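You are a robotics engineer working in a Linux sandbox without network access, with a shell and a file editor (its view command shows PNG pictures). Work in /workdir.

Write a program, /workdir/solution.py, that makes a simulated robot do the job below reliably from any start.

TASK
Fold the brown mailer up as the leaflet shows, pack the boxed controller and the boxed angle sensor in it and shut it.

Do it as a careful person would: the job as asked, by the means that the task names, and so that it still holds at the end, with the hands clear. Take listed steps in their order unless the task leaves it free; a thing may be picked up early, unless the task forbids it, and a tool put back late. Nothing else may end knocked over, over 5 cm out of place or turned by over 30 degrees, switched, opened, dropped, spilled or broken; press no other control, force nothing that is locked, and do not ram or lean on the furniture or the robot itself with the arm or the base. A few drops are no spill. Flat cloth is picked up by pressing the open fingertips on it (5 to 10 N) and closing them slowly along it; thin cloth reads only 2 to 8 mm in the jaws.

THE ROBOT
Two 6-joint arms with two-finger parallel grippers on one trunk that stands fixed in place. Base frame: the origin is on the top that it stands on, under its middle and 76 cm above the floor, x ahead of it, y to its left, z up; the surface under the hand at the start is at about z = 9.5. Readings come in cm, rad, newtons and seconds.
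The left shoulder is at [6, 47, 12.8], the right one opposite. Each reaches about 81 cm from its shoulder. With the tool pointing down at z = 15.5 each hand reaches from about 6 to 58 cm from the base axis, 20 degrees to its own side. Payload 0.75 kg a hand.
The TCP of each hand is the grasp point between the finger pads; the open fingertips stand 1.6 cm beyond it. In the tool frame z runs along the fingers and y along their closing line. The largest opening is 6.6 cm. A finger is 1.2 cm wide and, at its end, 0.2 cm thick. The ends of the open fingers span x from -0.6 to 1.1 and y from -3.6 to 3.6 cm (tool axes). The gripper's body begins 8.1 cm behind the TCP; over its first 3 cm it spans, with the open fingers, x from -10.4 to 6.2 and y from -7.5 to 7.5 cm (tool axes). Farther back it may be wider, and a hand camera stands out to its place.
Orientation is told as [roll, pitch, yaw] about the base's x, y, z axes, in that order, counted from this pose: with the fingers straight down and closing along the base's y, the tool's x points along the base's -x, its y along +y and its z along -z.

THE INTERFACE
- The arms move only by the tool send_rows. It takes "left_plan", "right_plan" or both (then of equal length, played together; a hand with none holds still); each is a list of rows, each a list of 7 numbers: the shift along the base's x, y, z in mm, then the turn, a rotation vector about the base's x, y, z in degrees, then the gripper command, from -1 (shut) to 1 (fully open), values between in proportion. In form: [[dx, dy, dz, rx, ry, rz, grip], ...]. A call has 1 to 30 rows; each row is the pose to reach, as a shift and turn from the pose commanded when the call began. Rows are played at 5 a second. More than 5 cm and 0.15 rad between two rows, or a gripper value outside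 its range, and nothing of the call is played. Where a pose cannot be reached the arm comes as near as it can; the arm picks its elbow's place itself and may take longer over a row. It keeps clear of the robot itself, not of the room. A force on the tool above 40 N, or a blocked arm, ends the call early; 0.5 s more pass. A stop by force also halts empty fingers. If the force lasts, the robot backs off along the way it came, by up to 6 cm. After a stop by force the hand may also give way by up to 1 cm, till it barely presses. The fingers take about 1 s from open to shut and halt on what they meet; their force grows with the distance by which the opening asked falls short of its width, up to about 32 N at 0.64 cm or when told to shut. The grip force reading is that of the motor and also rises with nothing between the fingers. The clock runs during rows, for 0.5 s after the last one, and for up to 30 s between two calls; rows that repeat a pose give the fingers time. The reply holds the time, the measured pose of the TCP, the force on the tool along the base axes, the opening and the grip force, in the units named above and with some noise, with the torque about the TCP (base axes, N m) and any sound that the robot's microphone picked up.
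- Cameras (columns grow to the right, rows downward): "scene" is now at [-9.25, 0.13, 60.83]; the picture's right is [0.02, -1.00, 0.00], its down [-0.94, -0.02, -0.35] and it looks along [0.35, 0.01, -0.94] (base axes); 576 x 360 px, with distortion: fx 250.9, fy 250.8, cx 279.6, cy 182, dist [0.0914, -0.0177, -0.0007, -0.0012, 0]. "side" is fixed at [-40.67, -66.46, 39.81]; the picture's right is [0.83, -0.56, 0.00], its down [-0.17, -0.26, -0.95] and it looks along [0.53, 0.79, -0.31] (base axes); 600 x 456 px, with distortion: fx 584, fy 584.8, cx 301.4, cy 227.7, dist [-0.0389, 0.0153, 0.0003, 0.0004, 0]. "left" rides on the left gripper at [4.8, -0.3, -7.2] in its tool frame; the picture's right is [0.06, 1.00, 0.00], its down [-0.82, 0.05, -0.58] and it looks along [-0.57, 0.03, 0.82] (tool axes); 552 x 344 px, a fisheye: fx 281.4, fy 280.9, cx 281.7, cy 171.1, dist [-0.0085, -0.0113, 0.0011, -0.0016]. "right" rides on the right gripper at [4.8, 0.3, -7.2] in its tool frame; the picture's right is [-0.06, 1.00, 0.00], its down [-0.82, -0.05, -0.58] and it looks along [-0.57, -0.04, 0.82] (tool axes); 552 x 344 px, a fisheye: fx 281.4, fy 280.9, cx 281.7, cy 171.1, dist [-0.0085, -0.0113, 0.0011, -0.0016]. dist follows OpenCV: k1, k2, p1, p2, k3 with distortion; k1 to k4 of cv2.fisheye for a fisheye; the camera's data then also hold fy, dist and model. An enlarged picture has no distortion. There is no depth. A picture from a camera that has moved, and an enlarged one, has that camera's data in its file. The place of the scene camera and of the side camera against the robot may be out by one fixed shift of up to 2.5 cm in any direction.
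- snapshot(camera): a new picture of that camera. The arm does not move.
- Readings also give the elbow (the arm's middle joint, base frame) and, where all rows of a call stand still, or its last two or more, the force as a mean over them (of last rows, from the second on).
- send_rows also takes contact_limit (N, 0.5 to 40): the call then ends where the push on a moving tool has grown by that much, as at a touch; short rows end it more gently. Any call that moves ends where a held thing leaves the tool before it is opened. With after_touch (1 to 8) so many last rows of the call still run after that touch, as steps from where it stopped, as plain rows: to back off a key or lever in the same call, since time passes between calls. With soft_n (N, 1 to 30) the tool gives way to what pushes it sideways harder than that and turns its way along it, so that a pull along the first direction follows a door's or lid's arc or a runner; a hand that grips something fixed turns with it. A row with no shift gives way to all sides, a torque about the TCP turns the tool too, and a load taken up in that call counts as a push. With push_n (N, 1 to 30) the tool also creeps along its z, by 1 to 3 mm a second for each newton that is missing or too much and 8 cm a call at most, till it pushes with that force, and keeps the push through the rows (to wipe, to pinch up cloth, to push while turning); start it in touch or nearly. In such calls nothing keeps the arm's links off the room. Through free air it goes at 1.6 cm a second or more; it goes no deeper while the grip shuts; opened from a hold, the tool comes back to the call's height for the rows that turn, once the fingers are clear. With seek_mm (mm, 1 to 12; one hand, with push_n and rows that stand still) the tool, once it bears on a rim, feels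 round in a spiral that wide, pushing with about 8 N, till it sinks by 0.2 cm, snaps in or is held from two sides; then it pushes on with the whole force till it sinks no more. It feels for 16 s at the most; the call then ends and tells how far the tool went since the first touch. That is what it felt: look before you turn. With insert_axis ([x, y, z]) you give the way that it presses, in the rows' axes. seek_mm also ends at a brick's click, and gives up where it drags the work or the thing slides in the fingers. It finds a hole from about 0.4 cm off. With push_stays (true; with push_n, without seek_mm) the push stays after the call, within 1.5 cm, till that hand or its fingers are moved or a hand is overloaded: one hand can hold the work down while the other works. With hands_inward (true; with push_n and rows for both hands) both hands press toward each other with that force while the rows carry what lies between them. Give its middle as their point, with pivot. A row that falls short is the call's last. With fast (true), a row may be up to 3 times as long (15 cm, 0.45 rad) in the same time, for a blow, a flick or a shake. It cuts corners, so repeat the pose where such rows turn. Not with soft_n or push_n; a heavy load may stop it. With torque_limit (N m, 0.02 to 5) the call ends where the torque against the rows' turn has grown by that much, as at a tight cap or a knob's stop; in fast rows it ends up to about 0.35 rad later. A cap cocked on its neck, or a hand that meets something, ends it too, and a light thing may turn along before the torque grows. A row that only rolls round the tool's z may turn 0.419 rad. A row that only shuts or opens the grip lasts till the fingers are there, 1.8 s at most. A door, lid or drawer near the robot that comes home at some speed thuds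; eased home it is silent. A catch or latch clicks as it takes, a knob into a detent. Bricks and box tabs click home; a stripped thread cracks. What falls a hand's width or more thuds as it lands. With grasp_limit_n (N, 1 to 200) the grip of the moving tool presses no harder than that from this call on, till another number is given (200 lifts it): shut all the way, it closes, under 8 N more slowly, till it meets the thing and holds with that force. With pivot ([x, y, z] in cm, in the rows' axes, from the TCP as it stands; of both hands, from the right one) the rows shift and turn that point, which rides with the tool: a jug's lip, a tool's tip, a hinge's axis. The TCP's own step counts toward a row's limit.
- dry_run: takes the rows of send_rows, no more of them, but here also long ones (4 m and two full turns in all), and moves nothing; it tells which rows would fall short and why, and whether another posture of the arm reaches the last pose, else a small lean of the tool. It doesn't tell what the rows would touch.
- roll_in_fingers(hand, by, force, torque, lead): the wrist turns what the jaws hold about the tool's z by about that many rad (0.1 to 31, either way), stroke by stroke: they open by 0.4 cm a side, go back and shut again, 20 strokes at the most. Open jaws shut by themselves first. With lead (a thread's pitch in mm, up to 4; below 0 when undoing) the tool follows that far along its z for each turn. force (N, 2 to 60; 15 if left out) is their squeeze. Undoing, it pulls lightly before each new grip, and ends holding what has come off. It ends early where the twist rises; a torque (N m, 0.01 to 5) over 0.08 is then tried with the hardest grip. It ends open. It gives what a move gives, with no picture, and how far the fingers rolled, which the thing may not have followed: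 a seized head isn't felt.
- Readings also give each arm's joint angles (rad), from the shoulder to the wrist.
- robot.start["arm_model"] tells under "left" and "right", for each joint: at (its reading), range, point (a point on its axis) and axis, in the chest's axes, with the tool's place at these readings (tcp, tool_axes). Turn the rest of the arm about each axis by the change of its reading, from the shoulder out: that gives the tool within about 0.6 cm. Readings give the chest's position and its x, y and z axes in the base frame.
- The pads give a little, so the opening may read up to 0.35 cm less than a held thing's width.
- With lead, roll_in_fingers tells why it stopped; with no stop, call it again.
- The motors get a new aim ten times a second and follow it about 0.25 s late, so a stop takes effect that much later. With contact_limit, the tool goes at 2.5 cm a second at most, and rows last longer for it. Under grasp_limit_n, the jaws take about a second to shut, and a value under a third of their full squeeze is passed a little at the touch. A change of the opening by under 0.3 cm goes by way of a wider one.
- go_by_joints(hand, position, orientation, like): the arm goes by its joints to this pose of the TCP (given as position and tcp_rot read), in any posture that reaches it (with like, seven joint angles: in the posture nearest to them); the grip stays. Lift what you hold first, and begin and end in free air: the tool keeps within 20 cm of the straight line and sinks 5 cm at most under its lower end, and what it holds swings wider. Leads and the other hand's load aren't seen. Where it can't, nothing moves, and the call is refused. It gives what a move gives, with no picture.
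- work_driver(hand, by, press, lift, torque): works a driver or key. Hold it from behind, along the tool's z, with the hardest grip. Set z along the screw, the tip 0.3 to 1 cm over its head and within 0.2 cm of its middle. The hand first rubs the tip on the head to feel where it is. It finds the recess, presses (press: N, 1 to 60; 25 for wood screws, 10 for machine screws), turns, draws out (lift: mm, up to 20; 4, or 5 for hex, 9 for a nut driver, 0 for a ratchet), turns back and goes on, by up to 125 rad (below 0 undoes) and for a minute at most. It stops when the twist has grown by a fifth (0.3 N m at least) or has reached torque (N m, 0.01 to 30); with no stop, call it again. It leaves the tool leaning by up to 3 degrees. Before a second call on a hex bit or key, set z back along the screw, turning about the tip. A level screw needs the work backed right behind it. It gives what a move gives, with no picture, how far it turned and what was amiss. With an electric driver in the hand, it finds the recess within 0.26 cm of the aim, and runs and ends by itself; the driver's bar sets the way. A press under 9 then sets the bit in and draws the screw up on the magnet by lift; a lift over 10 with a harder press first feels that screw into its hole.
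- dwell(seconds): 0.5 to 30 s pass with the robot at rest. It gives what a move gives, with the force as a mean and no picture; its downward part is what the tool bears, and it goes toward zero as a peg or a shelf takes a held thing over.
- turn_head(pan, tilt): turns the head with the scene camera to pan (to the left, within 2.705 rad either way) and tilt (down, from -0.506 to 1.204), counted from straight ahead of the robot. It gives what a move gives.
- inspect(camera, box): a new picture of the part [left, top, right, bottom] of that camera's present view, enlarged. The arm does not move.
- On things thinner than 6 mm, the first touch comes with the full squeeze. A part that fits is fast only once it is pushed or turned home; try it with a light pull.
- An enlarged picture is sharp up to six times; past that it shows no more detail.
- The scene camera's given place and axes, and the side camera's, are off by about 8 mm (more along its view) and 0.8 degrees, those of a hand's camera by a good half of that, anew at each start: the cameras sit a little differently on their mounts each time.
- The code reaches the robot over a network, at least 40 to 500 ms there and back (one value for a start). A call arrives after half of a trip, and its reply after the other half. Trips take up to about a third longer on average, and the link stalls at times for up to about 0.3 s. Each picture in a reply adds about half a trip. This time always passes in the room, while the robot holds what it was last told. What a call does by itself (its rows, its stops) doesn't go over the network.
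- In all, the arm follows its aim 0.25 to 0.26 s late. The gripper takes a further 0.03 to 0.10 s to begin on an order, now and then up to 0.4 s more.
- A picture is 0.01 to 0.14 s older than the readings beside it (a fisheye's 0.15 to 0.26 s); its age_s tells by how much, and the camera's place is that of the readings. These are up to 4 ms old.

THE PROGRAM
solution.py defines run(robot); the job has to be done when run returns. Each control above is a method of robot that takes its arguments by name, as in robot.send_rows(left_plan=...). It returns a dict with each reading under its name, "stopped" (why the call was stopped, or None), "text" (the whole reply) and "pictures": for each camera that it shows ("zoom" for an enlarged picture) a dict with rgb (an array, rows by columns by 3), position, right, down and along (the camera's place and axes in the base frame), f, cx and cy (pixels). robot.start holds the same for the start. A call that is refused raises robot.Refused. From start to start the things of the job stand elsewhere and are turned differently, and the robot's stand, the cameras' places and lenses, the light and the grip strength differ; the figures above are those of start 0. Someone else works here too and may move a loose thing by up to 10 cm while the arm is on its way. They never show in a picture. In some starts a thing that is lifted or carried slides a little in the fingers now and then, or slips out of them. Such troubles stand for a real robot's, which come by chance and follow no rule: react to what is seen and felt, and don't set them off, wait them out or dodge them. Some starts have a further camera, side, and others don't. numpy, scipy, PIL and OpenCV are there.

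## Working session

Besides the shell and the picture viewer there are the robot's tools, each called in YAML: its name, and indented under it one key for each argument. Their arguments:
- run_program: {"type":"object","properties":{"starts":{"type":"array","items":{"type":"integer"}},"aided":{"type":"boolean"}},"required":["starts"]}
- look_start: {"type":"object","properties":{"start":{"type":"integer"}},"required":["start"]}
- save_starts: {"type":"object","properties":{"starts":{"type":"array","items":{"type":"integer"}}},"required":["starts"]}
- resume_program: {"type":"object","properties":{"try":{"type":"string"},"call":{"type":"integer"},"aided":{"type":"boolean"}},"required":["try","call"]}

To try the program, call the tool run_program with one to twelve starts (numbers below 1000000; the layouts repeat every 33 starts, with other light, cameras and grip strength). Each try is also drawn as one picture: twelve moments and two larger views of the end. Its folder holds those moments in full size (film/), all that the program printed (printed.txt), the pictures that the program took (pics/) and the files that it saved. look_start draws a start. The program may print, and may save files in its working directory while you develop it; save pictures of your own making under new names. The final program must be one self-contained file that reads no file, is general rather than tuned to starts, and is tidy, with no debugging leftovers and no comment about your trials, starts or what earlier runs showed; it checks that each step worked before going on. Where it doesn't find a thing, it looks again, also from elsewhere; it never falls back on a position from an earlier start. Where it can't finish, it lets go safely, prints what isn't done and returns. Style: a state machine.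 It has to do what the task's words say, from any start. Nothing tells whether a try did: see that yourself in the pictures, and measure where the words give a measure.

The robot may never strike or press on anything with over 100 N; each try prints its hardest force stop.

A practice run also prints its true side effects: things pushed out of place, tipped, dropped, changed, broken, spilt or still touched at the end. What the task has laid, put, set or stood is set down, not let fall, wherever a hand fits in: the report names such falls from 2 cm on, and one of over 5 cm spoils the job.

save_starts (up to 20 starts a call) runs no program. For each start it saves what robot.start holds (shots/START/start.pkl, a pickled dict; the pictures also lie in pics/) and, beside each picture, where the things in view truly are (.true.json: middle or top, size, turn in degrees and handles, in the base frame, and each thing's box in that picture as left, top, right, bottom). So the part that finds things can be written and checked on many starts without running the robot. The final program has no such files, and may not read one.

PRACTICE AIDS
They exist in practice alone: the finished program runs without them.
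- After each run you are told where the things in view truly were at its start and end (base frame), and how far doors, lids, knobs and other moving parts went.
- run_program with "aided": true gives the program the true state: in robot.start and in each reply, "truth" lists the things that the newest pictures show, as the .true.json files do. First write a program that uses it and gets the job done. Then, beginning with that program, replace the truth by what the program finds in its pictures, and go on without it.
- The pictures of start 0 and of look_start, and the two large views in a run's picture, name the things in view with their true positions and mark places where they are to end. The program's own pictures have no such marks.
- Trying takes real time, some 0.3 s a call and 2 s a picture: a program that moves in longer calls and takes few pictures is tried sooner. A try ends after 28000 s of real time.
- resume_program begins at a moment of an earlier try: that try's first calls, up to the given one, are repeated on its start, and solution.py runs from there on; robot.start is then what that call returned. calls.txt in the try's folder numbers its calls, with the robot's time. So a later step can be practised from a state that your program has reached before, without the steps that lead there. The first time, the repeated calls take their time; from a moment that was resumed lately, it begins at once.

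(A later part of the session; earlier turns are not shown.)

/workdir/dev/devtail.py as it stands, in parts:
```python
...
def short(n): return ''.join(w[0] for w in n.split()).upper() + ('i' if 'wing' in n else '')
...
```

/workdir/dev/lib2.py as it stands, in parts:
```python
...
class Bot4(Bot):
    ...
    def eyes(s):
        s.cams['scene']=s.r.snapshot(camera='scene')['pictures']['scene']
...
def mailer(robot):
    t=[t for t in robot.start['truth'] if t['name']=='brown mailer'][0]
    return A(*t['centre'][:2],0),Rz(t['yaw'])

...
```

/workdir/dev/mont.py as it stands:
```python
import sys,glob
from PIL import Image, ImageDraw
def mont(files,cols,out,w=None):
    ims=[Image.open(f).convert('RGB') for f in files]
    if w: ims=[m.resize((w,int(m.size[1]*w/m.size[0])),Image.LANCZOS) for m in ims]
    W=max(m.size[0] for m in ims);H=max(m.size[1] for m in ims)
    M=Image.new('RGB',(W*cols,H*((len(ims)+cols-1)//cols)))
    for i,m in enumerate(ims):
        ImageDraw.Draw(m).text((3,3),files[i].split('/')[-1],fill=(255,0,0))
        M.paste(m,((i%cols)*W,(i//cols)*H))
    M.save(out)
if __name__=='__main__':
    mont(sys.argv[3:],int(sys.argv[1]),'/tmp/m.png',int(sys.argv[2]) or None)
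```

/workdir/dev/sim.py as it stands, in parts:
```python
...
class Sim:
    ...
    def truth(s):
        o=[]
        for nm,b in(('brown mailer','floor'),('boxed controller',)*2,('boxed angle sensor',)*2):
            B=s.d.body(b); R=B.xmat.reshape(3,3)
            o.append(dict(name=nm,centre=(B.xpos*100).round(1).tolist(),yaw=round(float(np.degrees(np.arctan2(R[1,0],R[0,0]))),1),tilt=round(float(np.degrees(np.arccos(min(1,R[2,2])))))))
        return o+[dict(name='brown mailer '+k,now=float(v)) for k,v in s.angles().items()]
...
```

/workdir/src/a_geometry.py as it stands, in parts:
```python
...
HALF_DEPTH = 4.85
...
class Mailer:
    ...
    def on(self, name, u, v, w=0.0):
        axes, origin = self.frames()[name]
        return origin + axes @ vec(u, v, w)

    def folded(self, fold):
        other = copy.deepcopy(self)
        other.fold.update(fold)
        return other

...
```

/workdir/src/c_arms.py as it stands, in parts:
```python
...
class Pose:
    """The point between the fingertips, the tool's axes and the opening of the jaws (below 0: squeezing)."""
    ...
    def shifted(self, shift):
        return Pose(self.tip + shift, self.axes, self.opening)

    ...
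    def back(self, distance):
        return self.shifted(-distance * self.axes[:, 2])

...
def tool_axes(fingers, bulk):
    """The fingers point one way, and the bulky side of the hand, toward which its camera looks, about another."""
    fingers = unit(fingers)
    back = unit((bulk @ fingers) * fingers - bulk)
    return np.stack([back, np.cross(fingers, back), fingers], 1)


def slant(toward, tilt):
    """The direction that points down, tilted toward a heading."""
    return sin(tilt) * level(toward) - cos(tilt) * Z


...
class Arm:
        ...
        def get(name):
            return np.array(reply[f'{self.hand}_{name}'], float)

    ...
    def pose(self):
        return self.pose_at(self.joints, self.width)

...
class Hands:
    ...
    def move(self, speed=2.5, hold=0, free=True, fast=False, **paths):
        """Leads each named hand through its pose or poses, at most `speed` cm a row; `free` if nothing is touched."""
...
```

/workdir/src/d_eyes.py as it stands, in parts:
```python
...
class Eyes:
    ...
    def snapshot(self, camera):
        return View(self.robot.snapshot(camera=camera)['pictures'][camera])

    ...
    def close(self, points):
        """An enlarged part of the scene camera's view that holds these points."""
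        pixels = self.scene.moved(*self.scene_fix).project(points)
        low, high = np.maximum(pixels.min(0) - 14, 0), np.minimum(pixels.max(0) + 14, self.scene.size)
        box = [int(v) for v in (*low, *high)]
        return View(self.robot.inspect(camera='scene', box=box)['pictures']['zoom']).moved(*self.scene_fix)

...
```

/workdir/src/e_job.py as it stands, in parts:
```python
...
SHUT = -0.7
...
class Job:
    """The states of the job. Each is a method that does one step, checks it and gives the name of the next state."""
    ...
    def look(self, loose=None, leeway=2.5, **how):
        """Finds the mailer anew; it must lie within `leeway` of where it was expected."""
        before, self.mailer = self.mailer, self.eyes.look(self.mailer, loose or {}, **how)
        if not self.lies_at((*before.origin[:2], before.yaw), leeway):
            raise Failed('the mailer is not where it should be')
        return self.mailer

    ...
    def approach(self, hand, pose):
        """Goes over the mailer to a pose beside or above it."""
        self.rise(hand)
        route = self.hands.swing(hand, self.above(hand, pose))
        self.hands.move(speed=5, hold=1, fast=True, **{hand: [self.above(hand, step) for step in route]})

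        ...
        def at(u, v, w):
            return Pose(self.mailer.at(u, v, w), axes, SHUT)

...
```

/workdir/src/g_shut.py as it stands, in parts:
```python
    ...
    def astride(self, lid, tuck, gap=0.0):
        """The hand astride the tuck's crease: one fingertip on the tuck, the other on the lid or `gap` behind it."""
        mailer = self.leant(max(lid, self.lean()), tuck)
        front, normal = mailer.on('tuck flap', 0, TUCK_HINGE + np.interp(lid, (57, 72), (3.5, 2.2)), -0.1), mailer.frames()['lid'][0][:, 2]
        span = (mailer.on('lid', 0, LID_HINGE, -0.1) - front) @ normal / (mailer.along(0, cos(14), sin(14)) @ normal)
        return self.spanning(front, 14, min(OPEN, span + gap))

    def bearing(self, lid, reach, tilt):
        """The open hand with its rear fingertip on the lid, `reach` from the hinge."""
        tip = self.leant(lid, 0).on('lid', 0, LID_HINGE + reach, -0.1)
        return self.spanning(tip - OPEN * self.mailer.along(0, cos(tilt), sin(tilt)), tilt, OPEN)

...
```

```bash
cd /workdir && ls xp; cat xp/lid2.py; cat dev/build.py; cat dev/film.py; for s in 34 35 36 37 38 39 41 44 62 63 64 65; do echo $s $(grep -m1 "backed l" runs/079_start$s/log.txt | cut -c1-140); done; for d in runs/073_start*; do echo $d $(grep -m1 "backed l" $d/log.txt | cut -c1-140); done
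```

```text
boxes.py
lid2.py
stop1.py
stop2.py
x1.py
x2.py
def exp(self):
    H = self.hands; r = self.robot
    arm, flat = self.hands['left'], self.bearing(92, 6.5, 0)
    def pk(tag):
        n = r.n; r.snapshot(camera='scene'); T = r.truth
        SAY('   ', tag, 'z %.2f F %.1f' % (arm.pose.tip[2], arm.force[2]), ' '.join('%s %.1f' % (short(k), T['brown mailer ' + k]['now']) for k in ('lid', 'tuck flap', 'front wall', 'back wall', 'left lid wing', 'right lid wing') if T.get('brown mailer ' + k, {}).get('t', 0) > n))
    pk('start')
    H.move(speed=0.5, free=False, left=self.bearing(84, 6.3, 0))
    for force, wait in ((0, 0), (0, 0), (0, 10), (8, 0), (14, 0)):
        for depth in (0.2, 0.5, 0.8, 1.1):
            H.move(speed=0.5, free=False, hold=1, left=self.pressing('left', flat, depth))
            if arm.pose.tip[2] < flat.tip[2] + 0.05 and arm.force[2] > force: break
        if wait: H.take(r.dwell(seconds=wait))
        pk('pressed %s %s' % (force, wait))
        H.move(speed=1, free=False, left=[flat, flat.back(3)]); pk('up')
        H.take(r.dwell(seconds=8)); pk('later')
    return 'done'
Job.exp = exp
"""build.py [final] [STOP=state] [RESUME=run] [STATE=state] [OUT=path] [X=extra file]"""
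import sys,glob
def build(final=False,STOP=None,RESUME=None,STATE=None,OUT='/workdir/solution.py',X=None):
    s='\n'.join(open(f).read() for f in sorted(glob.glob('/workdir/src/*.py')))
    if final: s=''.join(l for l in s.splitlines(True) if not l.strip().startswith(('SAY(','SHOW(')))
    else: s+=open('/workdir/dev/devtail.py').read()+'STOP=%r; RESUME=%r; STATE=%r\n'%(STOP,RESUME,STATE)+(open(X).read() if X else '')
    open(OUT,'w').write(s)
if __name__=='__main__': build('final' in sys.argv,**dict(a.split('=') for a in sys.argv[1:] if '=' in a))
import sys,glob
from PIL import Image
fs=sorted(glob.glob('/workdir/runs/%s/film/*'%sys.argv[1])); fs=[fs[int(i)] for i in sys.argv[2:]]
w=min(560,1200//len(fs)); ims=[Image.open(f) for f in fs]; h=int(w*ims[0].size[1]/ims[0].size[0])
im=Image.new('RGB',(len(fs)*w,h))
for i,x in enumerate(ims): im.paste(x.resize((w,h)),(w*i,0))
im.save('/tmp/m.png'); print([f.split('/')[-1] for f in fs])
34 816 #363 backed l tip [13.43 14.26 13.28] err [ 0.01 -0. 0.18] rot [-0.29 -0.08 0.02] F [ 1.2 -2.2 3.1] w 3.8
35 751 #358 backed l tip [13.13 14.02 13.29] err [-0. -0.12 0.18] rot [-0.22 0.21 -0.06] F [ 0.5 -0.7 2.6] w 3.75
36 684 #331 backed l tip [13.42 15.29 13.22] err [0.02 0.14 0.12] rot [-0.37 -0.16 0.25] F [ 1.1 -1.6 3. ] w 3.74
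37 752 #348 backed l tip [13.95 16.88 13.35] err [-0.05 0.16 0.24] rot [ 0.11 -0.13 0.02] F [ 0.6 -0.8 1.9] w 3.71
38 783 #342 backed l tip [13.7 15.71 13.31] err [0.09 0.15 0.2 ] rot [-0.09 -0.14 0.45] F [ 1.1 -1.6 2.9] w 3.73
39 715 #335 backed l tip [13.77 15.4 13.31] err [-0.01 0. 0.2 ] rot [-0.54 0.03 0.22] F [ 0.7 -1.2 2.7] w 3.8
41 845 #360 backed l tip [13.8 15.23 13.22] err [0.03 0.18 0.12] rot [-0. -0.29 0.25] F [ 1.1 -2.5 2.4] w 3.76
44 726 #340 backed l tip [13.45 14.78 13.4 ] err [0.07 0.11 0.3 ] rot [-0.06 -0.53 0.69] F [ 1.1 -2.2 2.5] w 3.67
62 715 #336 backed l tip [13.3 14.09 13.73] err [ 0.05 -0.02 0.64] rot [-0.79 -0.26 0.64] F [ 0.6 -0.1 6.5] w 3.74
63 756 #342 backed l tip [13.07 14.23 13.44] err [0.13 0.02 0.34] rot [-0.57 -0.43 0.67] F [ 1.5 -1.3 2.3] w 3.79
64 704 #344 backed l tip [13.54 15.29 13.18] err [0.06 0.09 0.07] rot [0.04 0.01 0.36] F [ 1.8 -2.6 2.6] w 3.76
65 675 #333 backed l tip [13.16 14.81 13.35] err [0.17 0.11 0.25] rot [-0.07 -0.25 0.2 ] F [ 0.7 -2.4 2.5] w 3.77
runs/073_start10 765 #357 backed l tip [13.82 15.01 13.25] err [0.13 0.25 0.15] rot [ 0.04 -0.17 0.23] F [ 2. -2.1 2.7] w 3.72
runs/073_start17 753 #349 backed l tip [13.71 14.83 13.27] err [0.01 0.16 0.17] rot [-0.31 -0.05 0.33] F [ 1.3 -2.2 2.9] w 3.81
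runs/073_start18 758 #348 backed l tip [13.55 14.85 13.11] err [0.15 0.17 0.01] rot [-0.12 -0.23 0.31] F [ 1.3 -2.1 3.1] w 3.72
runs/073_start20 720 #339 backed l tip [13.76 15.15 13.32] err [0.1 0.11 0.22] rot [-0.21 0.1 0.35] F [ 0.6 -1.9 1.7] w 3.71
runs/073_start21 760 #373 backed l tip [13.7 15.7 13.24] err [0.04 0.04 0.15] rot [-0.3 0.12 0.07] F [ 0.9 -2.1 2. ] w 3.7
runs/073_start22 723 #352 backed l tip [13.8 14.64 13.55] err [0.2 0.07 0.46] rot [-0.59 -0.69 0.72] F [ 1.8 -2. 2.3] w 3.68
runs/073_start23 777 #372 backed l tip [13.53 15.05 13.21] err [-0.01 0.06 0.11] rot [-0.21 -0.06 0.35] F [ 1.8 -1.6 2.5] w 3.7
runs/073_start24 726 #358 backed l tip [13.88 14.72 13.51] err [0.18 0.09 0.41] rot [-0.15 -0.37 0.61] F [ 1.3 -2.6 2.6] w 3.75
runs/073_start25 735 #372 backed l tip [12.96 14.65 13.12] err [0.03 0.07 0.02] rot [-0.2 0.03 -0.04] F [ 0.8 -1.9 2.7] w 3.78
runs/073_start27 718 #359 backed l tip [13.56 15.14 13.15] err [-0.05 0.15 0.05] rot [-0.34 0.26 -0.07] F [ 0.2 -1.9 3.1] w 3.69
runs/073_start28 773 #381 backed l tip [13.92 15.18 13.16] err [0.09 0.21 0.07] rot [ 0.01 -0.03 0.17] F [ 0.9 -3.1 1.8] w 3.74
runs/073_start9 739 #340 backed l tip [13.81 14.8 13.26] err [0.11 0.19 0.16] rot [-0.02 -0.23 0.37] F [ 0.4 -2.3 1.5] w 3.79
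```

```bash
cd /workdir && sed -n 296,368p src/e_job.py; ls runs/079_start62/pics | tail -60 | head -40; sed -n 325,345p runs/079_start62/calls.txt | cut -c1-200
```

```text
        arm = self.hands[hand]
        self.hands.move(**{hand: pose.shifted(1.2 * Z)})
        for _ in range(4):
            self.hands.move(speed=0.5, free=False, hold=1, **{hand: pose.shifted(-depth * Z)})
            SHOW('press', hand)
            if arm.pose.tip[2] - arm.aim.tip[2] > 0.55 * depth:
                return
            pose = pose.shifted(-0.15 * Z)
        raise Failed(f'the {hand} hand felt nothing under it')

    # ---- front and back wall

    def front_grip(self):
        return -3.0 if self.mailer.yaw > -90 else 3.0

    def way_to_edge(self):
        return vec(self.edge, 20, CARD / 2) - self.mailer.at(self.front_grip(), -6.4)

    def bring_to_edge(self):
        """Drags the blank under a fingertip until its front wall juts over the table's edge."""
        way = self.way_to_edge()
        if self.mailer.fold['front wall'] > 42:
            return 'crease_front'
        if abs(way[0]) < 1.2 * abs(sin(self.mailer.yaw)) and abs(way[1]) < 3:
            return 'raise_front'
        if not self.may_try('drag', 8):
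            raise Failed('the blank does not go where it is dragged')
        arm, axes = self.hands['left'], tool_axes(-Z, -Y)
        self.approach('left', Pose(self.mailer.at(0, 3.5, 0.1), axes, SHUT))
        self.look()
        self.press('left', Pose(self.mailer.at(0, 3.5, 0.1), axes, SHUT), 0.25)
        way = self.way_to_edge()
        start, end = arm.aim.shifted(max(0, arm.force[2] - 17) / 90 * Z), arm.aim.shifted(way + 0.5 * unit(way))
        self.hands.move(speed=1.2, free=False, hold=1, left=[start, end])
        SHOW('dragged', 'left')
        self.mailer = self.mailer.placed(*(self.mailer.origin + way)[:2], self.mailer.yaw)
        self.hands.move(free=False, left=end.shifted(-0.5 * unit(way) + 2 * Z))
        self.rise('left')
        self.look(leeway=np.inf)
        return 'bring_to_edge'

    def raise_front(self):
        """Takes the overhanging front wall and turns it upright."""
        u = self.front_grip()

        def grip():
            return self.wall_pose('left', self.mailer.folded({'front wall': 45}), 'front wall', u, 1)

        def beside(v):
            return Pose(self.mailer.at(u, v, 0.2), grip().axes, OPEN)

        self.approach('left', beside(-10.8))
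        self.look()
        if abs(self.way_to_edge()[0]) > 1.8:
            return 'bring_to_edge'
        self.hands.move(left=[beside(-10.8).shifted(6 * Z), beside(-10.8)])
        self.hands.move(speed=1, free=False, hold=3, left=[beside(-7.1), grip().opened(0.8), grip()])
        self.mailer = self.mailer.folded({'front wall': 45})
        self.note_hold('left', 'front wall')
        flat = self.mailer.placed(*self.mailer.origin[:2], self.mailer.yaw, 0.6)
        self.carry([flat.folded({'front wall': angle}) for angle in range(45, 91, 5)])
        self.look({'front wall': 4}, held=True)
        self.note_hold('left', 'front wall')
        return 'crease_front'

    def crease_front(self):
        """Bends the front wall well past upright, since it springs back."""
        if not self.hold:
            self.take_hold('left', 'front wall', 0, 1)
        self.slide((3, 19.5, 0), (3, 19.5, -90), (3, 19.5, -90, 141), (3, 19.5, -90, 100))
        return 'turn_to_back'

    def turn_to_back(self):
316_zoom.json
316_zoom.png
317_right.json
317_right.png
325_zoom.json
325_zoom.png
328_zoom.json
328_zoom.png
333_zoom.json
333_zoom.png
343_right.json
343_right.png
344_zoom.json
344_zoom.png
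350_zoom.json
350_zoom.png
360_right.json
360_right.png
361_zoom.json
361_zoom.png
366_zoom.json
366_zoom.png
373_zoom.json
373_zoom.png
376_zoom.json
376_zoom.png
398_right.json
398_right.png
399_zoom.json
399_zoom.png
410_zoom.json
410_zoom.png
413_zoom.json
413_zoom.png
432_zoom.json
432_zoom.png
435_zoom.json
435_zoom.png
454_right.json
454_right.png
325 696.2 s send_rows
326 697.2 s send_rows
327 697.4 s inspect
328 699.3 s send_rows
329 701.3 s send_rows
330 701.4 s inspect
331 703.8 s send_rows
332 708.8 s send_rows
333 709.7 s send_rows
334 712.6 s send_rows
335 714.1 s send_rows
336 715.4 s send_rows
337 720.3 s send_rows
338 721.8 s send_rows
339 723.0 s send_rows
340 724.1 s send_rows
341 725.6 s send_rows
342 726.6 s send_rows
343 727.8 s send_rows
344 728.9 s send_rows
345 731.1 s send_rows
```

```bash
cd /workdir && cat > xp/lid3.py <<'EOF'
def pk(self, tag, *cams):
    r = self.robot; n = r.n; arm = self.hands['left']
    for c in cams or ('scene',): r.snapshot(camera=c)
    T = {k: v for k, v in r.truth.items() if v['t'] > n}; t = T.get('brown mailer')
    SAY('   ', tag, 'err', arm.pose.tip - arm.aim.tip, 'F', arm.force, 'w %.2f/%.2f' % (arm.width, arm.aim.opening), t and (t['centre'], t['yaw'], t['tilt']), ' '.join('%s %.1f' % (short(k), T['brown mailer ' + k]['now']) for k in ('lid', 'tuck flap', 'front wall', 'back wall', 'left lid wing', 'right lid wing') if 'brown mailer ' + k in T))
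def exp(self):
  try:
    def backstop():
        return Pose(self.mailer.on('back wall', 0, HALF_DEPTH + 5, -0.1), tool_axes(slant(92, 41), X), SHUT)
    first = self.mailer.fold['tuck flap'] - 20
    self.approach('left', self.astride(0, first, 3))
    self.look()
    self.hands.move(left=[self.astride(0, first, 3).shifted(2 * Z), self.astride(0, first, 3)])
    pk(self, 'start')
    path = [self.astride(0, tuck, gap) for tuck, gap in zip(np.linspace(first, 88, 6), np.linspace(3, 1.5, 6))]
    self.hands.move(speed=0.6, free=False, left=path)
    pk(self, 'tuck88')
    for step in ((10, 91, 0.6), (20, 93, 0.1), (25, 93.5), (30, 94)):
        self.hands.move(speed=0.6, free=False, left=self.astride(*step)); pk(self, step)
    self.eyes.close(np.array([self.mailer.at(u, v, w) for u in (-9, 9) for v in (-6, 6) for w in (0, 12)]))
    self.approach('right', backstop().back(4))
    self.hands.move(right=[backstop().back(4), backstop().back(1.5)])
    self.hands.move(speed=0.5, free=False, right=backstop())
    self.mailer = self.mailer.folded({'back wall': 88})
    pk(self, 'backed', 'scene', 'right', 'left')
    for step in ((34, 103), (38, 112), (43, 119), (48, 119), (54, 119), (60, 116), (66, 111), (72, 106)):
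        self.hands.move(speed=0.4, free=False, left=self.astride(*step)); pk(self, step)
    self.hands.move(speed=0.5, free=False, left=[self.bearing(76, 5.5, 7), self.bearing(81, 5.8, 2)])
    pk(self, 'bearing')
  except Failed as e: SAY('FAILED', e)
  return 'done'
Job.exp = exp
EOF
python3 dev/build.py RESUME=079_start62@327 STATE=exp X=xp/lid3.py
```

```text
(no output)
```

resume_program:
  try: "079_start62"
  call: 327
  aided: true

```text
start 62: the program ran to its end; ended at 735 s after 41 calls; force stops 0; side effects: mailer back is still touched; mailer flap is still touched; picture: runs/080_start62/film.png
truly, at the start (base frame, cm): brown mailer middle [4.8, 17.3, 0.1], turned -109.0 degrees; boxed controller middle [6.4, -22.6, 1.4], turned 100.0 degrees; brown mailer inside top [5.2, 17.2, 0.3], turned -109.0 degrees; boxed angle sensor middle [14.9, -21.1, 1.4], turned 100.0 degrees; red crocodile clip middle [40.9, -7.8, 20.3], turned -85.0 degrees; red battery lead middle [34.3, -5.0, 12.0]; lead battery middle [44.3, -8.1, 14.9], turned -85.0 degrees; mailer leaflet middle [49.4, 31.2, 13.3], turned -92.0 degrees; red motor switch middle [28.8, -21.0, 11.8], turned to 12.0 degrees (shut -12.0, open 12.0); black switch box middle [28.8, -21.0, 10.5], turned -90.0 degrees; black battery lead middle [40.1, -22.7, 13.5]; grey usb plug middle [47.6, -19.5, 11.7], turned 75.0 degrees; grey usb cable middle [49.0, -1.1, 4.1]; yellow lamp wire middle [49.4, -21.8, 13.5]; blue controller board middle [46.9, -24.5, 14.4], turned 57.0 degrees; loose-ended white wire middle [40.4, -27.4, 12.0]
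truly, at the end (base frame, cm): brown mailer middle [12.1, 14.3, 0.2], turned 168.0 degrees; boxed controller middle [9.0, 14.6, 1.3], turned 75.0 degrees; brown mailer inside top [12.0, 13.9, 0.3], turned 168.0 degrees; boxed angle sensor middle [14.9, 13.2, 1.2], turned 77.0 degrees; brown mailer back wall middle [11.0, 9.3, 3.3], turned to 86.5 degrees (shut 90.0, open 0.0); brown mailer lid middle [11.0, 9.1, 11.1], turned to 3.8 degrees (shut 90.0, open 0.0); brown mailer front wall middle [13.2, 19.2, 3.3], turned to 86.9 degrees (shut 90.0, open 0.0); brown mailer tuck flap middle [11.4, 10.9, 13.7], turned to 139.2 degrees (shut 90.0, open 0.0); brown mailer left lid wing middle [18.3, 9.8, 11.1], turned to 94.7 degrees (shut 90.0, open 0.0); brown mailer left wall top middle [19.9, 12.5, 6.5], turned to 82.5 degrees (shut 90.0, open 0.0); brown mailer left back ear middle [19.2, 9.7, 3.2], turned to 89.4 degrees (shut 90.0, open 0.0); brown mailer right wall top middle [4.4, 16.0, 6.4], turned to 88.9 degrees (shut 90.0, open 0.0); brown mailer left front ear middle [20.5, 15.4, 3.3], turned to 89.4 degrees (shut 90.0, open 0.0); brown mailer right lid wing middle [4.5, 12.9, 11.1], turned to 92.1 degrees (shut 90.0, open 0.0); brown mailer right back ear middle [3.7, 13.1, 3.2], turned to 89.4 degrees (shut 90.0, open 0.0); brown mailer left inner wall middle [19.6, 12.6, 3.5], turned to 96.8 degrees (shut 90.0, open 0.0)
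truly, parts that move: red motor switch turns from -12 (shut) to 12 (open) degrees: 12 at the start, 12 to 12 on the way, 12 at the end; brown mailer right lid wing turns from 90 (shut) to 0 (open) degrees: 0 at the start, 0 to 172 on the way, 92.1 at the end; brown mailer tuck flap turns from 90 (shut) to 0 (open) degrees: -0 at the start, -2.5 to 143.4 on the way, 139.2 at the end; brown mailer left lid wing turns from 90 (shut) to 0 (open) degrees: 0 at the start, 0 to 172 on the way, 94.7 at the end; brown mailer left back ear turns from 90 (shut) to 0 (open) degrees: 0 at the start, -46.3 to 157.7 on the way, 89.4 at the end; brown mailer left inner wall turns from 90 (shut) to 0 (open) degrees: -0 at the start, -0 to 104 on the way, 96.8 at the end; brown mailer left wall top turns from 90 (shut) to 0 (open) degrees: -0 at the start, -0.5 to 92.3 on the way, 82.5 at the end; brown mailer left outer wall turns from 90 (shut) to 0 (open) degrees: -0 at the start, -0 to 91.4 on the way, 89.6 at the end
```

```bash
cd /workdir && cut -c1-260 runs/080_start62/log.txt; ls runs/080_start62/pics
```

```text
698 #0 TEXT ['3.00 times; it has an f, cx and cy of its own']
698 #327 resumed 697.2 exp
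697 #327 STATE exp
700 #330   look 170 0.98 at [12.48 13.96  0.1 ] yaw 167.2 err [0.28 0.06 0.  ] 0.2 tilt 0 FW 86/87 BW 84 TF 47/46 LFE 90 LBE 90 LOW 90 LWT 90/82 LIW 90 LLWi 95/95 RFE 90/89 RBE 90 ROW 91/90 RWT 90/89 RIW 90/90 RLWi 95/92
702 #332     start err [ 0.11  0.14 -0.07] F [ 1.4 -0.2  3.7] w 4.57/4.60 ([12.2, 13.9, 0.5], 167.0, 5) L -0.9 TF 66.9 BW 83.1 LLWi 94.8 RLWi 92.2
705 #334     tuck88 err [-0.05  0.01  0.15] F [ 1.1 -2.8  2.9] w 5.19/5.20 ([12.0, 13.9, 0.3], 167.0, 2) L -0.5 TF 94.7 FW 87.0 BW 83.0 LLWi 94.7 RLWi 92.2
707 #336     (10, 91, 0.6) err [-0.07  0.01  0.15] F [ 1.  -3.3  2.1] w 4.22/4.21 ([12.0, 13.9, 0.1], 167.0, 0) L 6.3 TF 97.0 FW 87.0 BW 83.1 LLWi 94.7 RLWi 92.2
709 #338     (20, 93, 0.1) err [-0.1  -0.1   0.41] F [-0.2 -3.3  5.7] w 3.81/3.72 ([12.0, 13.9, 0.1], 167.0, 0) L 11.8 TF 99.0 FW 86.9 BW 85.0 LLWi 94.7 RLWi 92.2
711 #340     (25, 93.5) err [-0.11 -0.18  0.59] F [ 0.5 -2.2  7.1] w 3.67/3.67 ([12.0, 13.9, 0.1], 167.0, 0) L 16.6 TF 107.5 FW 86.9 BW 85.1 LLWi 94.7 RLWi 92.2
712 #342     (30, 94) err [-0.08 -0.01  0.47] F [ 0.6 -1.3  3.9] w 3.76/3.74 ([12.0, 13.8, 0.1], 167.0, 0) L 12.1 TF 114.7 FW 86.9 BW 85.1 LLWi 94.7 RLWi 92.2
720 #350     backed err [-0.06  0.07  0.36] F [-0.4 -0.2  2.6] w 3.76/3.74 ([12.1, 14.1, 0.1], 167.0, 0) L 10.2 TF 118.0 BW 86.0 LLWi 94.7 RLWi 92.2
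721 #352     (34, 103) err [-0.14 -0.07  0.51] F [ 0.5 -1.6  4.6] w 3.74/3.76 ([12.1, 14.1, 0.1], 167.0, 0) L 13.2 TF 128.1 BW 86.3 LLWi 94.7 RLWi 92.2
723 #354     (38, 112) err [-0.09  0.08  0.03] F [0.6 1.1 3.1] w 3.75/3.70 ([12.1, 14.1, 0.1], 167.0, 0) L 10.7 TF 138.5 FW 86.9 BW 86.5 LLWi 94.7 RLWi 92.2
724 #356     (43, 119) err [-0.04  0.12  0.04] F [-0.1  0.   2.2] w 3.75/3.67 ([12.1, 14.1, 0.1], 168.0, 0) L 9.5 TF 143.4 FW 86.9 BW 86.5 LLWi 94.7 RLWi 92.2
726 #358     (48, 119) err [-0.06  0.12 -0.06] F [-0.5  0.7  2.6] w 3.83/3.87 ([12.1, 14.2, 0.1], 168.0, 0) L 6.1 TF 140.4 FW 86.9 BW 86.5 LLWi 94.7 RLWi 92.2
728 #360     (54, 119) err [-0.05  0.11  0.06] F [0.5 0.4 3.9] w 4.22/4.19 ([12.1, 14.2, 0.1], 168.0, 0) L 4.6 TF 141.7 FW 86.9 BW 86.5 LLWi 94.7 RLWi 92.2
730 #362     (60, 116) err [-0.15  0.19 -0.06] F [ 0.7 -0.9  2.2] w 4.42/4.40 ([12.1, 14.2, 0.1], 168.0, 0) L 4.3 TF 140.6 FW 86.9 BW 86.5 LLWi 94.7 RLWi 92.1
731 #364     (66, 111) err [-0.16  0.18  0.1 ] F [ 1.2 -2.5 -0.4] w 4.42/4.35 ([12.1, 14.2, 0.1], 168.0, 0) L 4.1 TF 136.5 FW 86.9 BW 86.5 LLWi 94.7 RLWi 92.1
732 #366     (72, 106) err [-0.15  0.15  0.11] F [ 1.2 -3.1  0.1] w 4.25/4.23 ([12.1, 14.2, 0.1], 168.0, 0) L 3.3 TF 131.9 FW 86.9 BW 86.5 LLWi 94.7 RLWi 92.1
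734 #368     bearing err [-0.11  0.02  0.03] F [-0.3  3.   0.3] w 6.60/6.60 ([12.1, 14.3, 0.2], 168.0, 1) L 3.8 TF 139.1 FW 86.9 BW 86.5 LLWi 94.7 RLWi 92.1
734 #368 END done cpu 55
375_zoom.json
375_zoom.png
378_zoom.json
378_zoom.png
380_scene.json
380_scene.png
382_scene.json
382_scene.png
384_scene.json
384_scene.png
386_scene.json
386_scene.png
388_scene.json
388_scene.png
390_scene.json
390_scene.png
391_zoom.json
391_zoom.png
396_scene.json
396_scene.png
397_right.json
397_right.png
398_left.json
398_left.png
400_scene.json
400_scene.png
402_scene.json
402_scene.png
404_scene.json
404_scene.png
406_scene.json
406_scene.png
408_scene.json
408_scene.png
410_scene.json
410_scene.png
412_scene.json
412_scene.png
414_scene.json
414_scene.png
416_scene.json
416_scene.png
```

```bash
cd /workdir && grep -m1 "STATE lean_lid" runs/079_start35/log.txt runs/073_start23/log.txt runs/073_start25/log.txt runs/071_start9/log.txt; python3 dev/build.py RESUME=079_start37@339 STATE=exp X=xp/lid3.py
```

```text
runs/079_start35/log.txt:733 #349 STATE lean_lid
runs/073_start23/log.txt:758 #363 STATE lean_lid
runs/073_start25/log.txt:718 #363 STATE lean_lid
runs/071_start9/log.txt:864 #407 STATE lean_lid
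```

resume_program:
  try: "079_start37"
  call: 339
  aided: true

```text
start 37: the program ran to its end; ended at 772 s after 42 calls; force stops 0; side effects: mailer lid is still touched; picture: runs/081_start37/film.png
truly, at the start (base frame, cm): brown mailer middle [11.7, 15.1, 0.1], turned -122.0 degrees; boxed controller middle [11.9, -23.2, 1.4], turned -137.0 degrees; brown mailer inside top [12.1, 14.9, 0.3], turned -122.0 degrees; boxed angle sensor middle [5.9, -16.8, 1.4], turned -137.0 degrees; red crocodile clip middle [40.9, -7.8, 20.3], turned -85.0 degrees; red battery lead middle [34.3, -5.0, 12.0]; lead battery middle [44.3, -8.1, 14.9], turned -85.0 degrees; red motor switch middle [28.8, -21.0, 11.8], turned to 12.0 degrees (shut -12.0, open 12.0); black battery lead middle [40.1, -22.7, 13.5]; black switch box middle [28.8, -21.0, 10.5], turned -90.0 degrees; mailer leaflet middle [49.2, 30.5, 13.3], turned -91.0 degrees; grey usb plug middle [47.6, -19.5, 11.7], turned 75.0 degrees; loose-ended white wire middle [40.4, -27.4, 12.0]; yellow lamp wire middle [49.4, -21.8, 13.5]; brown mailer left lid wing middle [30.2, 14.8, 0.1], turned to 0.0 degrees (shut 90.0, open 0.0); thin red wire middle [42.2, -27.9, 11.8]
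truly, at the end (base frame, cm): brown mailer middle [14.7, 17.1, 0.1], turned 168.0 degrees; boxed controller middle [11.6, 16.9, 1.3], turned 78.0 degrees; brown mailer inside top [14.6, 16.7, 0.3], turned 168.0 degrees; boxed angle sensor middle [17.7, 15.5, 1.2], turned 80.0 degrees; brown mailer tuck flap middle [15.6, 21.4, 7.4], turned to 103.3 degrees (shut 90.0, open 0.0); brown mailer lid middle [14.6, 16.7, 8.3], turned to 65.0 degrees (shut 90.0, open 0.0); brown mailer back wall middle [13.7, 12.4, 3.3], turned to 91.2 degrees (shut 90.0, open 0.0); brown mailer front wall middle [15.7, 22.1, 3.2], turned to 85.9 degrees (shut 90.0, open 0.0); brown mailer left lid wing middle [21.8, 16.2, 6.2], turned to 92.0 degrees (shut 90.0, open 0.0); brown mailer left wall top middle [22.4, 15.5, 6.4], turned to 90.6 degrees (shut 90.0, open 0.0); brown mailer right lid wing middle [7.8, 19.1, 6.2], turned to 91.7 degrees (shut 90.0, open 0.0); brown mailer left back ear middle [21.9, 12.9, 3.0], turned to 89.4 degrees (shut 90.0, open 0.0); brown mailer left front ear middle [23.0, 18.4, 3.2], turned to 89.4 degrees (shut 90.0, open 0.0); brown mailer right wall top middle [6.9, 18.7, 6.4], turned to 90.8 degrees (shut 90.0, open 0.0); brown mailer left inner wall middle [22.1, 15.6, 3.3], turned to 88.8 degrees (shut 90.0, open 0.0); brown mailer left outer wall middle [22.7, 15.4, 3.3], turned to 89.6 degrees (shut 90.0, open 0.0)
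truly, parts that move: red motor switch turns from -12 (shut) to 12 (open) degrees: 12 at the start, 12 to 12 on the way, 12 at the end; brown mailer left lid wing turns from 90 (shut) to 0 (open) degrees: 0 at the start, 0 to 172 on the way, 92 at the end; brown mailer left back ear turns from 90 (shut) to 0 (open) degrees: 0 at the start, -50.8 to 158.4 on the way, 89.4 at the end; brown mailer lid turns from 90 (shut) to 0 (open) degrees: -0 at the start, -1.9 to 65 on the way, 65 at the end; brown mailer back wall turns from 90 (shut) to 0 (open) degrees: -0 at the start, -0 to 157.8 on the way, 91.2 at the end; brown mailer left inner wall turns from 90 (shut) to 0 (open) degrees: -0 at the start, -0 to 103.3 on the way, 88.8 at the end; brown mailer left wall top turns from 90 (shut) to 0 (open) degrees: -0 at the start, -0.5 to 96.2 on the way, 90.6 at the end; brown mailer left outer wall turns from 90 (shut) to 0 (open) degrees: -0 at the start, -0.1 to 90.9 on the way, 89.6 at the end
```

```bash
cd /workdir && cut -c1-220 runs/081_start37/log.txt
```

```text
731 #0 TEXT ['2.59 times; it has an f, cx and cy of its own']
731 #339 resumed 734.6 exp
735 #339 STATE exp
738 #342   look 199 0.99 at [14.24 16.07  0.1 ] yaw 167.3 err [-0.36  0.07  0.  ] 0.3 tilt 0 FW 87/88 BW 88/87 TF 47/48 LFE 90 LBE 90 LOW 91 LWT 90/91 LIW 90 LLWi 95/92 RFE 90 RBE 90 ROW 90/90 RWT 90/91 RIW 90/88 RLWi 95
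740 #344     start err [ 0.09 -0.04  0.32] F [-0.8 -0.6  1.1] w 4.58/4.60 ([14.6, 16.0, 0.1], 167.0, 0) L 1.3 TF 47.9 BW 87.3 LLWi 92.1 RLWi 91.7
743 #346     tuck88 err [ 0.17 -0.06  0.4 ] F [ 1.4 -4.1  2.6] w 5.15/5.20 ([14.6, 16.0, 0.1], 167.0, 0) L 6.0 TF 76.6 FW 88.1 BW 87.3 LLWi 92.1 RLWi 91.7
745 #348     (10, 91, 0.6) err [ 0.15 -0.2   0.33] F [ 2.  -3.7  3.4] w 4.17/4.21 ([14.6, 16.0, 0.1], 167.0, 0) L 12.3 TF 83.8 FW 88.1 BW 88.6 LLWi 92.1 RLWi 91.7
747 #350     (20, 93, 0.1) err [ 0.17 -0.13  0.3 ] F [ 1.1 -3.6  2. ] w 3.73/3.72 ([14.6, 16.0, 0.1], 167.0, 0) L 18.0 TF 90.2 FW 88.0 BW 91.2 LLWi 92.1 RLWi 91.7
748 #352     (25, 93.5) err [ 0.14 -0.18  0.33] F [ 1.2 -3.   2.7] w 3.74/3.67 ([14.6, 16.0, 0.1], 167.0, 0) L 22.9 TF 91.3 FW 88.0 BW 91.2 LLWi 92.1 RLWi 91.7
750 #354     (30, 94) err [ 0.13 -0.13  0.35] F [ 1.3 -3.   3. ] w 3.74/3.74 ([14.6, 16.0, 0.1], 167.0, 0) L 27.4 TF 93.2 FW 88.0 BW 91.2 LLWi 92.1 RLWi 91.7
757 #362     backed err [ 0.18 -0.11  0.32] F [ 0.5 -0.7  2.3] w 3.74/3.74 ([14.6, 16.0, 0.1], 167.0, 0) L 27.8 TF 92.4 BW 91.2 LLWi 92.1 RLWi 91.7
759 #364     (34, 103) err [ 0.2  -0.13  0.39] F [-0.7  2.2  4.5] w 3.75/3.76 ([14.7, 15.9, 0.1], 167.0, 0) L 31.1 TF 103.2 BW 91.2 LLWi 92.1 RLWi 91.7
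760 #366     (38, 112) err [ 0.22 -0.09  0.39] F [0.6 1.2 4.3] w 3.75/3.70 ([14.7, 15.9, 0.1], 167.0, 0) L 35.4 TF 112.4 BW 91.2 LLWi 92.1 RLWi 91.7
763 #368     (43, 119) err [ 0.26 -0.15  0.25] F [0.8 1.  5. ] w 3.66/3.67 ([14.7, 16.0, 0.1], 167.0, 0) L 36.3 TF 122.8 FW 88.0 BW 91.2 LLWi 92.1 RLWi 91.7
764 #370     (48, 119) err [ 0.2  -0.22  0.32] F [ 0.5 -0.6  3.6] w 3.75/3.87 ([14.7, 16.0, 0.1], 167.0, 0) L 40.1 TF 125.2 FW 88.0 BW 91.2 LLWi 92.1 RLWi 91.7
767 #372     (54, 119) err [ 0.24 -0.11  0.43] F [-0.1 -0.7  5.1] w 4.53/4.19 ([14.7, 16.1, 0.1], 168.0, 0) L 43.4 TF 125.0 FW 88.0 BW 91.2 LLWi 92.1 RLWi 91.7
768 #374     (60, 116) err [ 0.24 -0.17  0.53] F [-0.4  0.6  6.8] w 4.39/4.40 ([14.8, 16.2, 0.1], 168.0, 0) L 48.1 TF 123.5 FW 88.0 BW 91.2 LLWi 92.1 RLWi 91.7
769 #376     (66, 111) err [ 0.19 -0.26  0.44] F [ 1.3 -4.1  4.3] w 4.39/4.35 ([14.8, 16.2, 0.1], 168.0, 0) L 54.6 TF 121.8 FW 88.0 BW 91.2 LLWi 92.1 RLWi 91.7
772 #377 TEXT ['stopped in row 2 (left hand): the held thing left the tool; the commanded pose is now the measured one']
773 #379     (72, 106) err [-0.05  0.07  0.14] F [-1.9 -1.4  3.3] w 4.19/4.23 ([14.6, 16.7, 0.1], 167.0, 0) L 63.8 TF 125.1 FW 87.8 BW 91.2 LLWi 92.0 RLWi 91.7
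775 #381     bearing err [ 0.01 -0.32  0.65] F [-2.   0.5  1.5] w 6.57/6.60 ([14.7, 17.1, 0.1], 168.0, 0) L 65.0 TF 103.3 FW 85.9 BW 91.2 LLWi 92.0 RLWi 91.7
775 #381 END done cpu 60
```

```bash
cd /workdir && tail -3 runs/081_start37/calls.txt; for d in runs/073_start* runs/079_start*; do echo $d $(awk '/STATE press_lid/{n++} n==1 && /shut l/' $d/log.txt | sed -E 's/.*tip \[ *\S+ +\S+ +(\S+) *\].*F \[ *\S+ +\S+ +(\S+) *\].*/\1:\2/' | tr '\n' ' ') "|" $(grep -A12 -m1 "STATE press_lid" $d/log.txt | grep -m1 look | sed -E 's/.*at (\[[^]]*\]).*(FW.*TF \S+).*/\1 \2/') "|" $(grep -B3 -m1 "STATE lean_lid" $d/log.txt | grep look | tail -1 | sed -E 's/.*at (\[[^]]*\]).*(BW \S+).*/\1 \2/') $(grep "true" $d/log.txt | tail -1 | cut -c10-70); done
```

```text
379 769.8 s snapshot
380 771.4 s send_rows
381 771.6 s snapshot
runs/073_start10 6.46:3.5 6.21:7.8 | [13.7 15.44 0.11] FW 84 BW 88/91 L 92/91 TF 90 | [13.53 14.12 0.1 ] BW 87 true angle sensor [-2.69 0.45 1.1 ] -90.0 0
runs/073_start17 6.2:3.1 | [13.8 15.31 0.09] FW 84 BW 85/91 L 90/91 TF 90 | [13.55 14.03 0.1 ] BW 87 true angle sensor [-2.85 0.29 1.1 ] 90.0 0
runs/073_start18 6.2:9.6 | [13.41 15.41 0.1 ] FW 84 BW 85/91 L 92/91 TF 90 | [13.26 14.05 0.1 ] BW 87 true angle sensor [-2.84 0.34 1.1 ] -90.0 0
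runs/073_start20 6.26:4.8 | [13.64 15.71 0.1 ] FW 84 BW 89/91 L 92/91 TF 90 | [13.55 14.49 0.1 ] BW 86 true angle sensor [-2.68 0.5 1.1 ] 91.0 0
runs/073_start21 6.14:8. | [13.72 16.42 0.1 ] FW 85 BW 87/91 L 92/91 TF 90 | [13.54 15.19 0.1 ] BW 85/84 true angle sensor [-3.06 0.63 1.1 ] -90.0 0
runs/073_start22 6.39:4. 6.17:9.4 | [13.55 15.38 0.1 ] FW 83 BW 88/91 L 92/91 TF 90 | [13.48 14.08 0.1 ] BW 85 true angle sensor [-3.07 0.26 1.1 ] -90.0 0
runs/073_start23 6.5:4. 6.2:7.4 | [13.64 15.8 0.11] FW 84 BW 88/91 L 92/79 TF 90/97 | [13.4 14.36 0.1 ] BW 87 true angle sensor [-3.03 0.41 1.1 ] -90.0 0
runs/073_start24 6.6:3.8 6.25:4. | [13.63 15.42 0.08] FW 84 BW 88/91 L 92/91 TF 90 | [13.55 14.05 0.1 ] BW 86 true angle sensor [-2.81 0.44 1.1 ] -90.0 0
runs/073_start25 6.52:3.4 6.23:3.6 | [12.96 15.37 0.1 ] FW 86 BW 88/91 L 92/88 TF 90 | [12.79 13.91 0.1 ] BW 87 true angle sensor [-3.02 0.4 1.1 ] 90.0 0
runs/073_start27 6.16:11.6 | [13.62 15.73 0.11] FW 86 BW 87/91 L 92/90 TF 90 | [13.46 14.43 0.1 ] BW 86 true angle sensor [-2.76 0.58 1.1 ] 91.0 0
runs/073_start28 6.2:3.5 | [13.86 15.8 0.08] FW 84 BW 87/91 L 92/91 TF 90 | [13.72 14.51 0.1 ] BW 85 true angle sensor [-3.01 0.45 1.1 ] -89.0 0
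runs/073_start9 6.18:5.1 | [13.74 15.33 0.09] FW 82 BW 88/91 L 92/91 TF 90 | [13.54 14.01 0.1 ] BW 86 true angle sensor [-2.97 0.28 1.1 ] 90.0 0
runs/079_start34 6.2:13.8 | [13.44 14.91 0.08] FW 83 BW 91/91 L 91/91 TF 88 | [13.27 13.67 0.1 ] BW 86 true controller [3.03 0.59 1.2 ] 93.0 0
runs/079_start35 6.15:15.2 | [13.14 14.94 0.11] FW 86 BW 91/91 L 91/89 TF 88 | [12.97 13.48 0.1 ] BW 87 true controller [3.12 0.67 1.2 ] 93.0 0
runs/079_start36 6.43:4. 6.16:4.1 6.09:15.9 | [13.43 15.75 0.11] FW 84 BW 91/91 L 91/92 TF 88 | [13.25 14.62 0.1 ] BW 86 true controller [3. 0.5 1.2] 92.0 0
runs/079_start37 6.48:4.4 6.27:3.6 6.1:16.3 | [14. 17.57 0.1 ] FW 84 BW 91/91 L 91/82 TF 88/96 | [13.72 15.55 0.1 ] BW 92 true controller [2.86 0.55 1.2 ] -84.0 0
runs/079_start38 6.19:6.1 6.15:17.7 | [13.58 16.16 0.08] FW 84 BW 91/91 L 91/92 TF 88 | [13.44 14.82 0.1 ] BW 88 true controller [2.79 0.73 1.2 ] -86.0 0
runs/079_start39 6.61:4.6 6.33:3.9 6.16:14.9 | [13.67 16.1 0.12] FW 85 BW 91/91 L 91/91 TF 88 | [13.64 14.77 0.1 ] BW 87 true controller [3.11 0.73 1.2 ] 92.0 0
runs/079_start41 6.21:15. | [13.76 15.68 0.09] FW 84 BW 91/91 L 91/91 TF 88 | [13.62 14.39 0.1 ] BW 87 true controller [2.75 0.32 1.2 ] 90.0 0
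runs/079_start44 6.36:1.5 6.08:10. 6.04:17.6 | [13.17 15.31 0.08] FW 85 BW 91/90 L 91/92 TF 88 | [13.24 14.06 0.1 ] BW 86 true controller [2.85 0.6 1.2 ] 94.0 0
runs/079_start62 6.04:2.7 5.69:2.1 5.42:3.1 5.18:3.1 | [12.7 12.2 0.1] FW 86 BW 91/88 L 91/7 TF 88/66 | [13.13 13.63 0.1 ] BW 85 true controller [2.95 0.57 1.2 ] -85.0 0
runs/079_start63 6.3:4. 6.27:15.7 | [12.87 15.1 0.09] FW 83 BW 91/91 L 91/91 TF 88 | [12.82 13.72 0.1 ] BW 85 true controller [2.91 0.48 1.2 ] -83.0 0
runs/079_start64 6.19:8.2 6.16:18.4 | [13.43 15.65 0.12] FW 85 BW 91/91 L 91/92 TF 88 | [13.31 14.56 0.1 ] BW 87 true controller [2.84 0.65 1.2 ] -85.0 0
runs/079_start65 6.29:10.3 6.26:16.3 | [12.88 15.47 0.12] FW 85 BW 91/91 L 91/92 TF 88 | [12.86 14.13 0.1 ] BW 86 true controller [2.96 0.84 1.2 ] -89.0 0
```

```bash
cd /workdir && ls runs/081_start37/pics | grep png | tr '\n' ' '; f=$(ls runs/081_start37/pics/*_left.png | tail -1); g=$(ls runs/081_start37/pics/*_zoom.png | tail -1); h=$(ls runs/081_start37/pics/*_right.png | tail -1); python3 dev/mont.py 3 480 $g $f $h
```

```text
388_zoom.png 391_zoom.png 393_scene.png 395_scene.png 397_scene.png 399_scene.png 401_scene.png 403_scene.png 404_zoom.png 409_scene.png 410_right.png 411_left.png 413_scene.png 415_scene.png 417_scene.png 419_scene.png 421_scene.png 423_scene.png 425_scene.png 428_scene.png 430_scene.png 
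```

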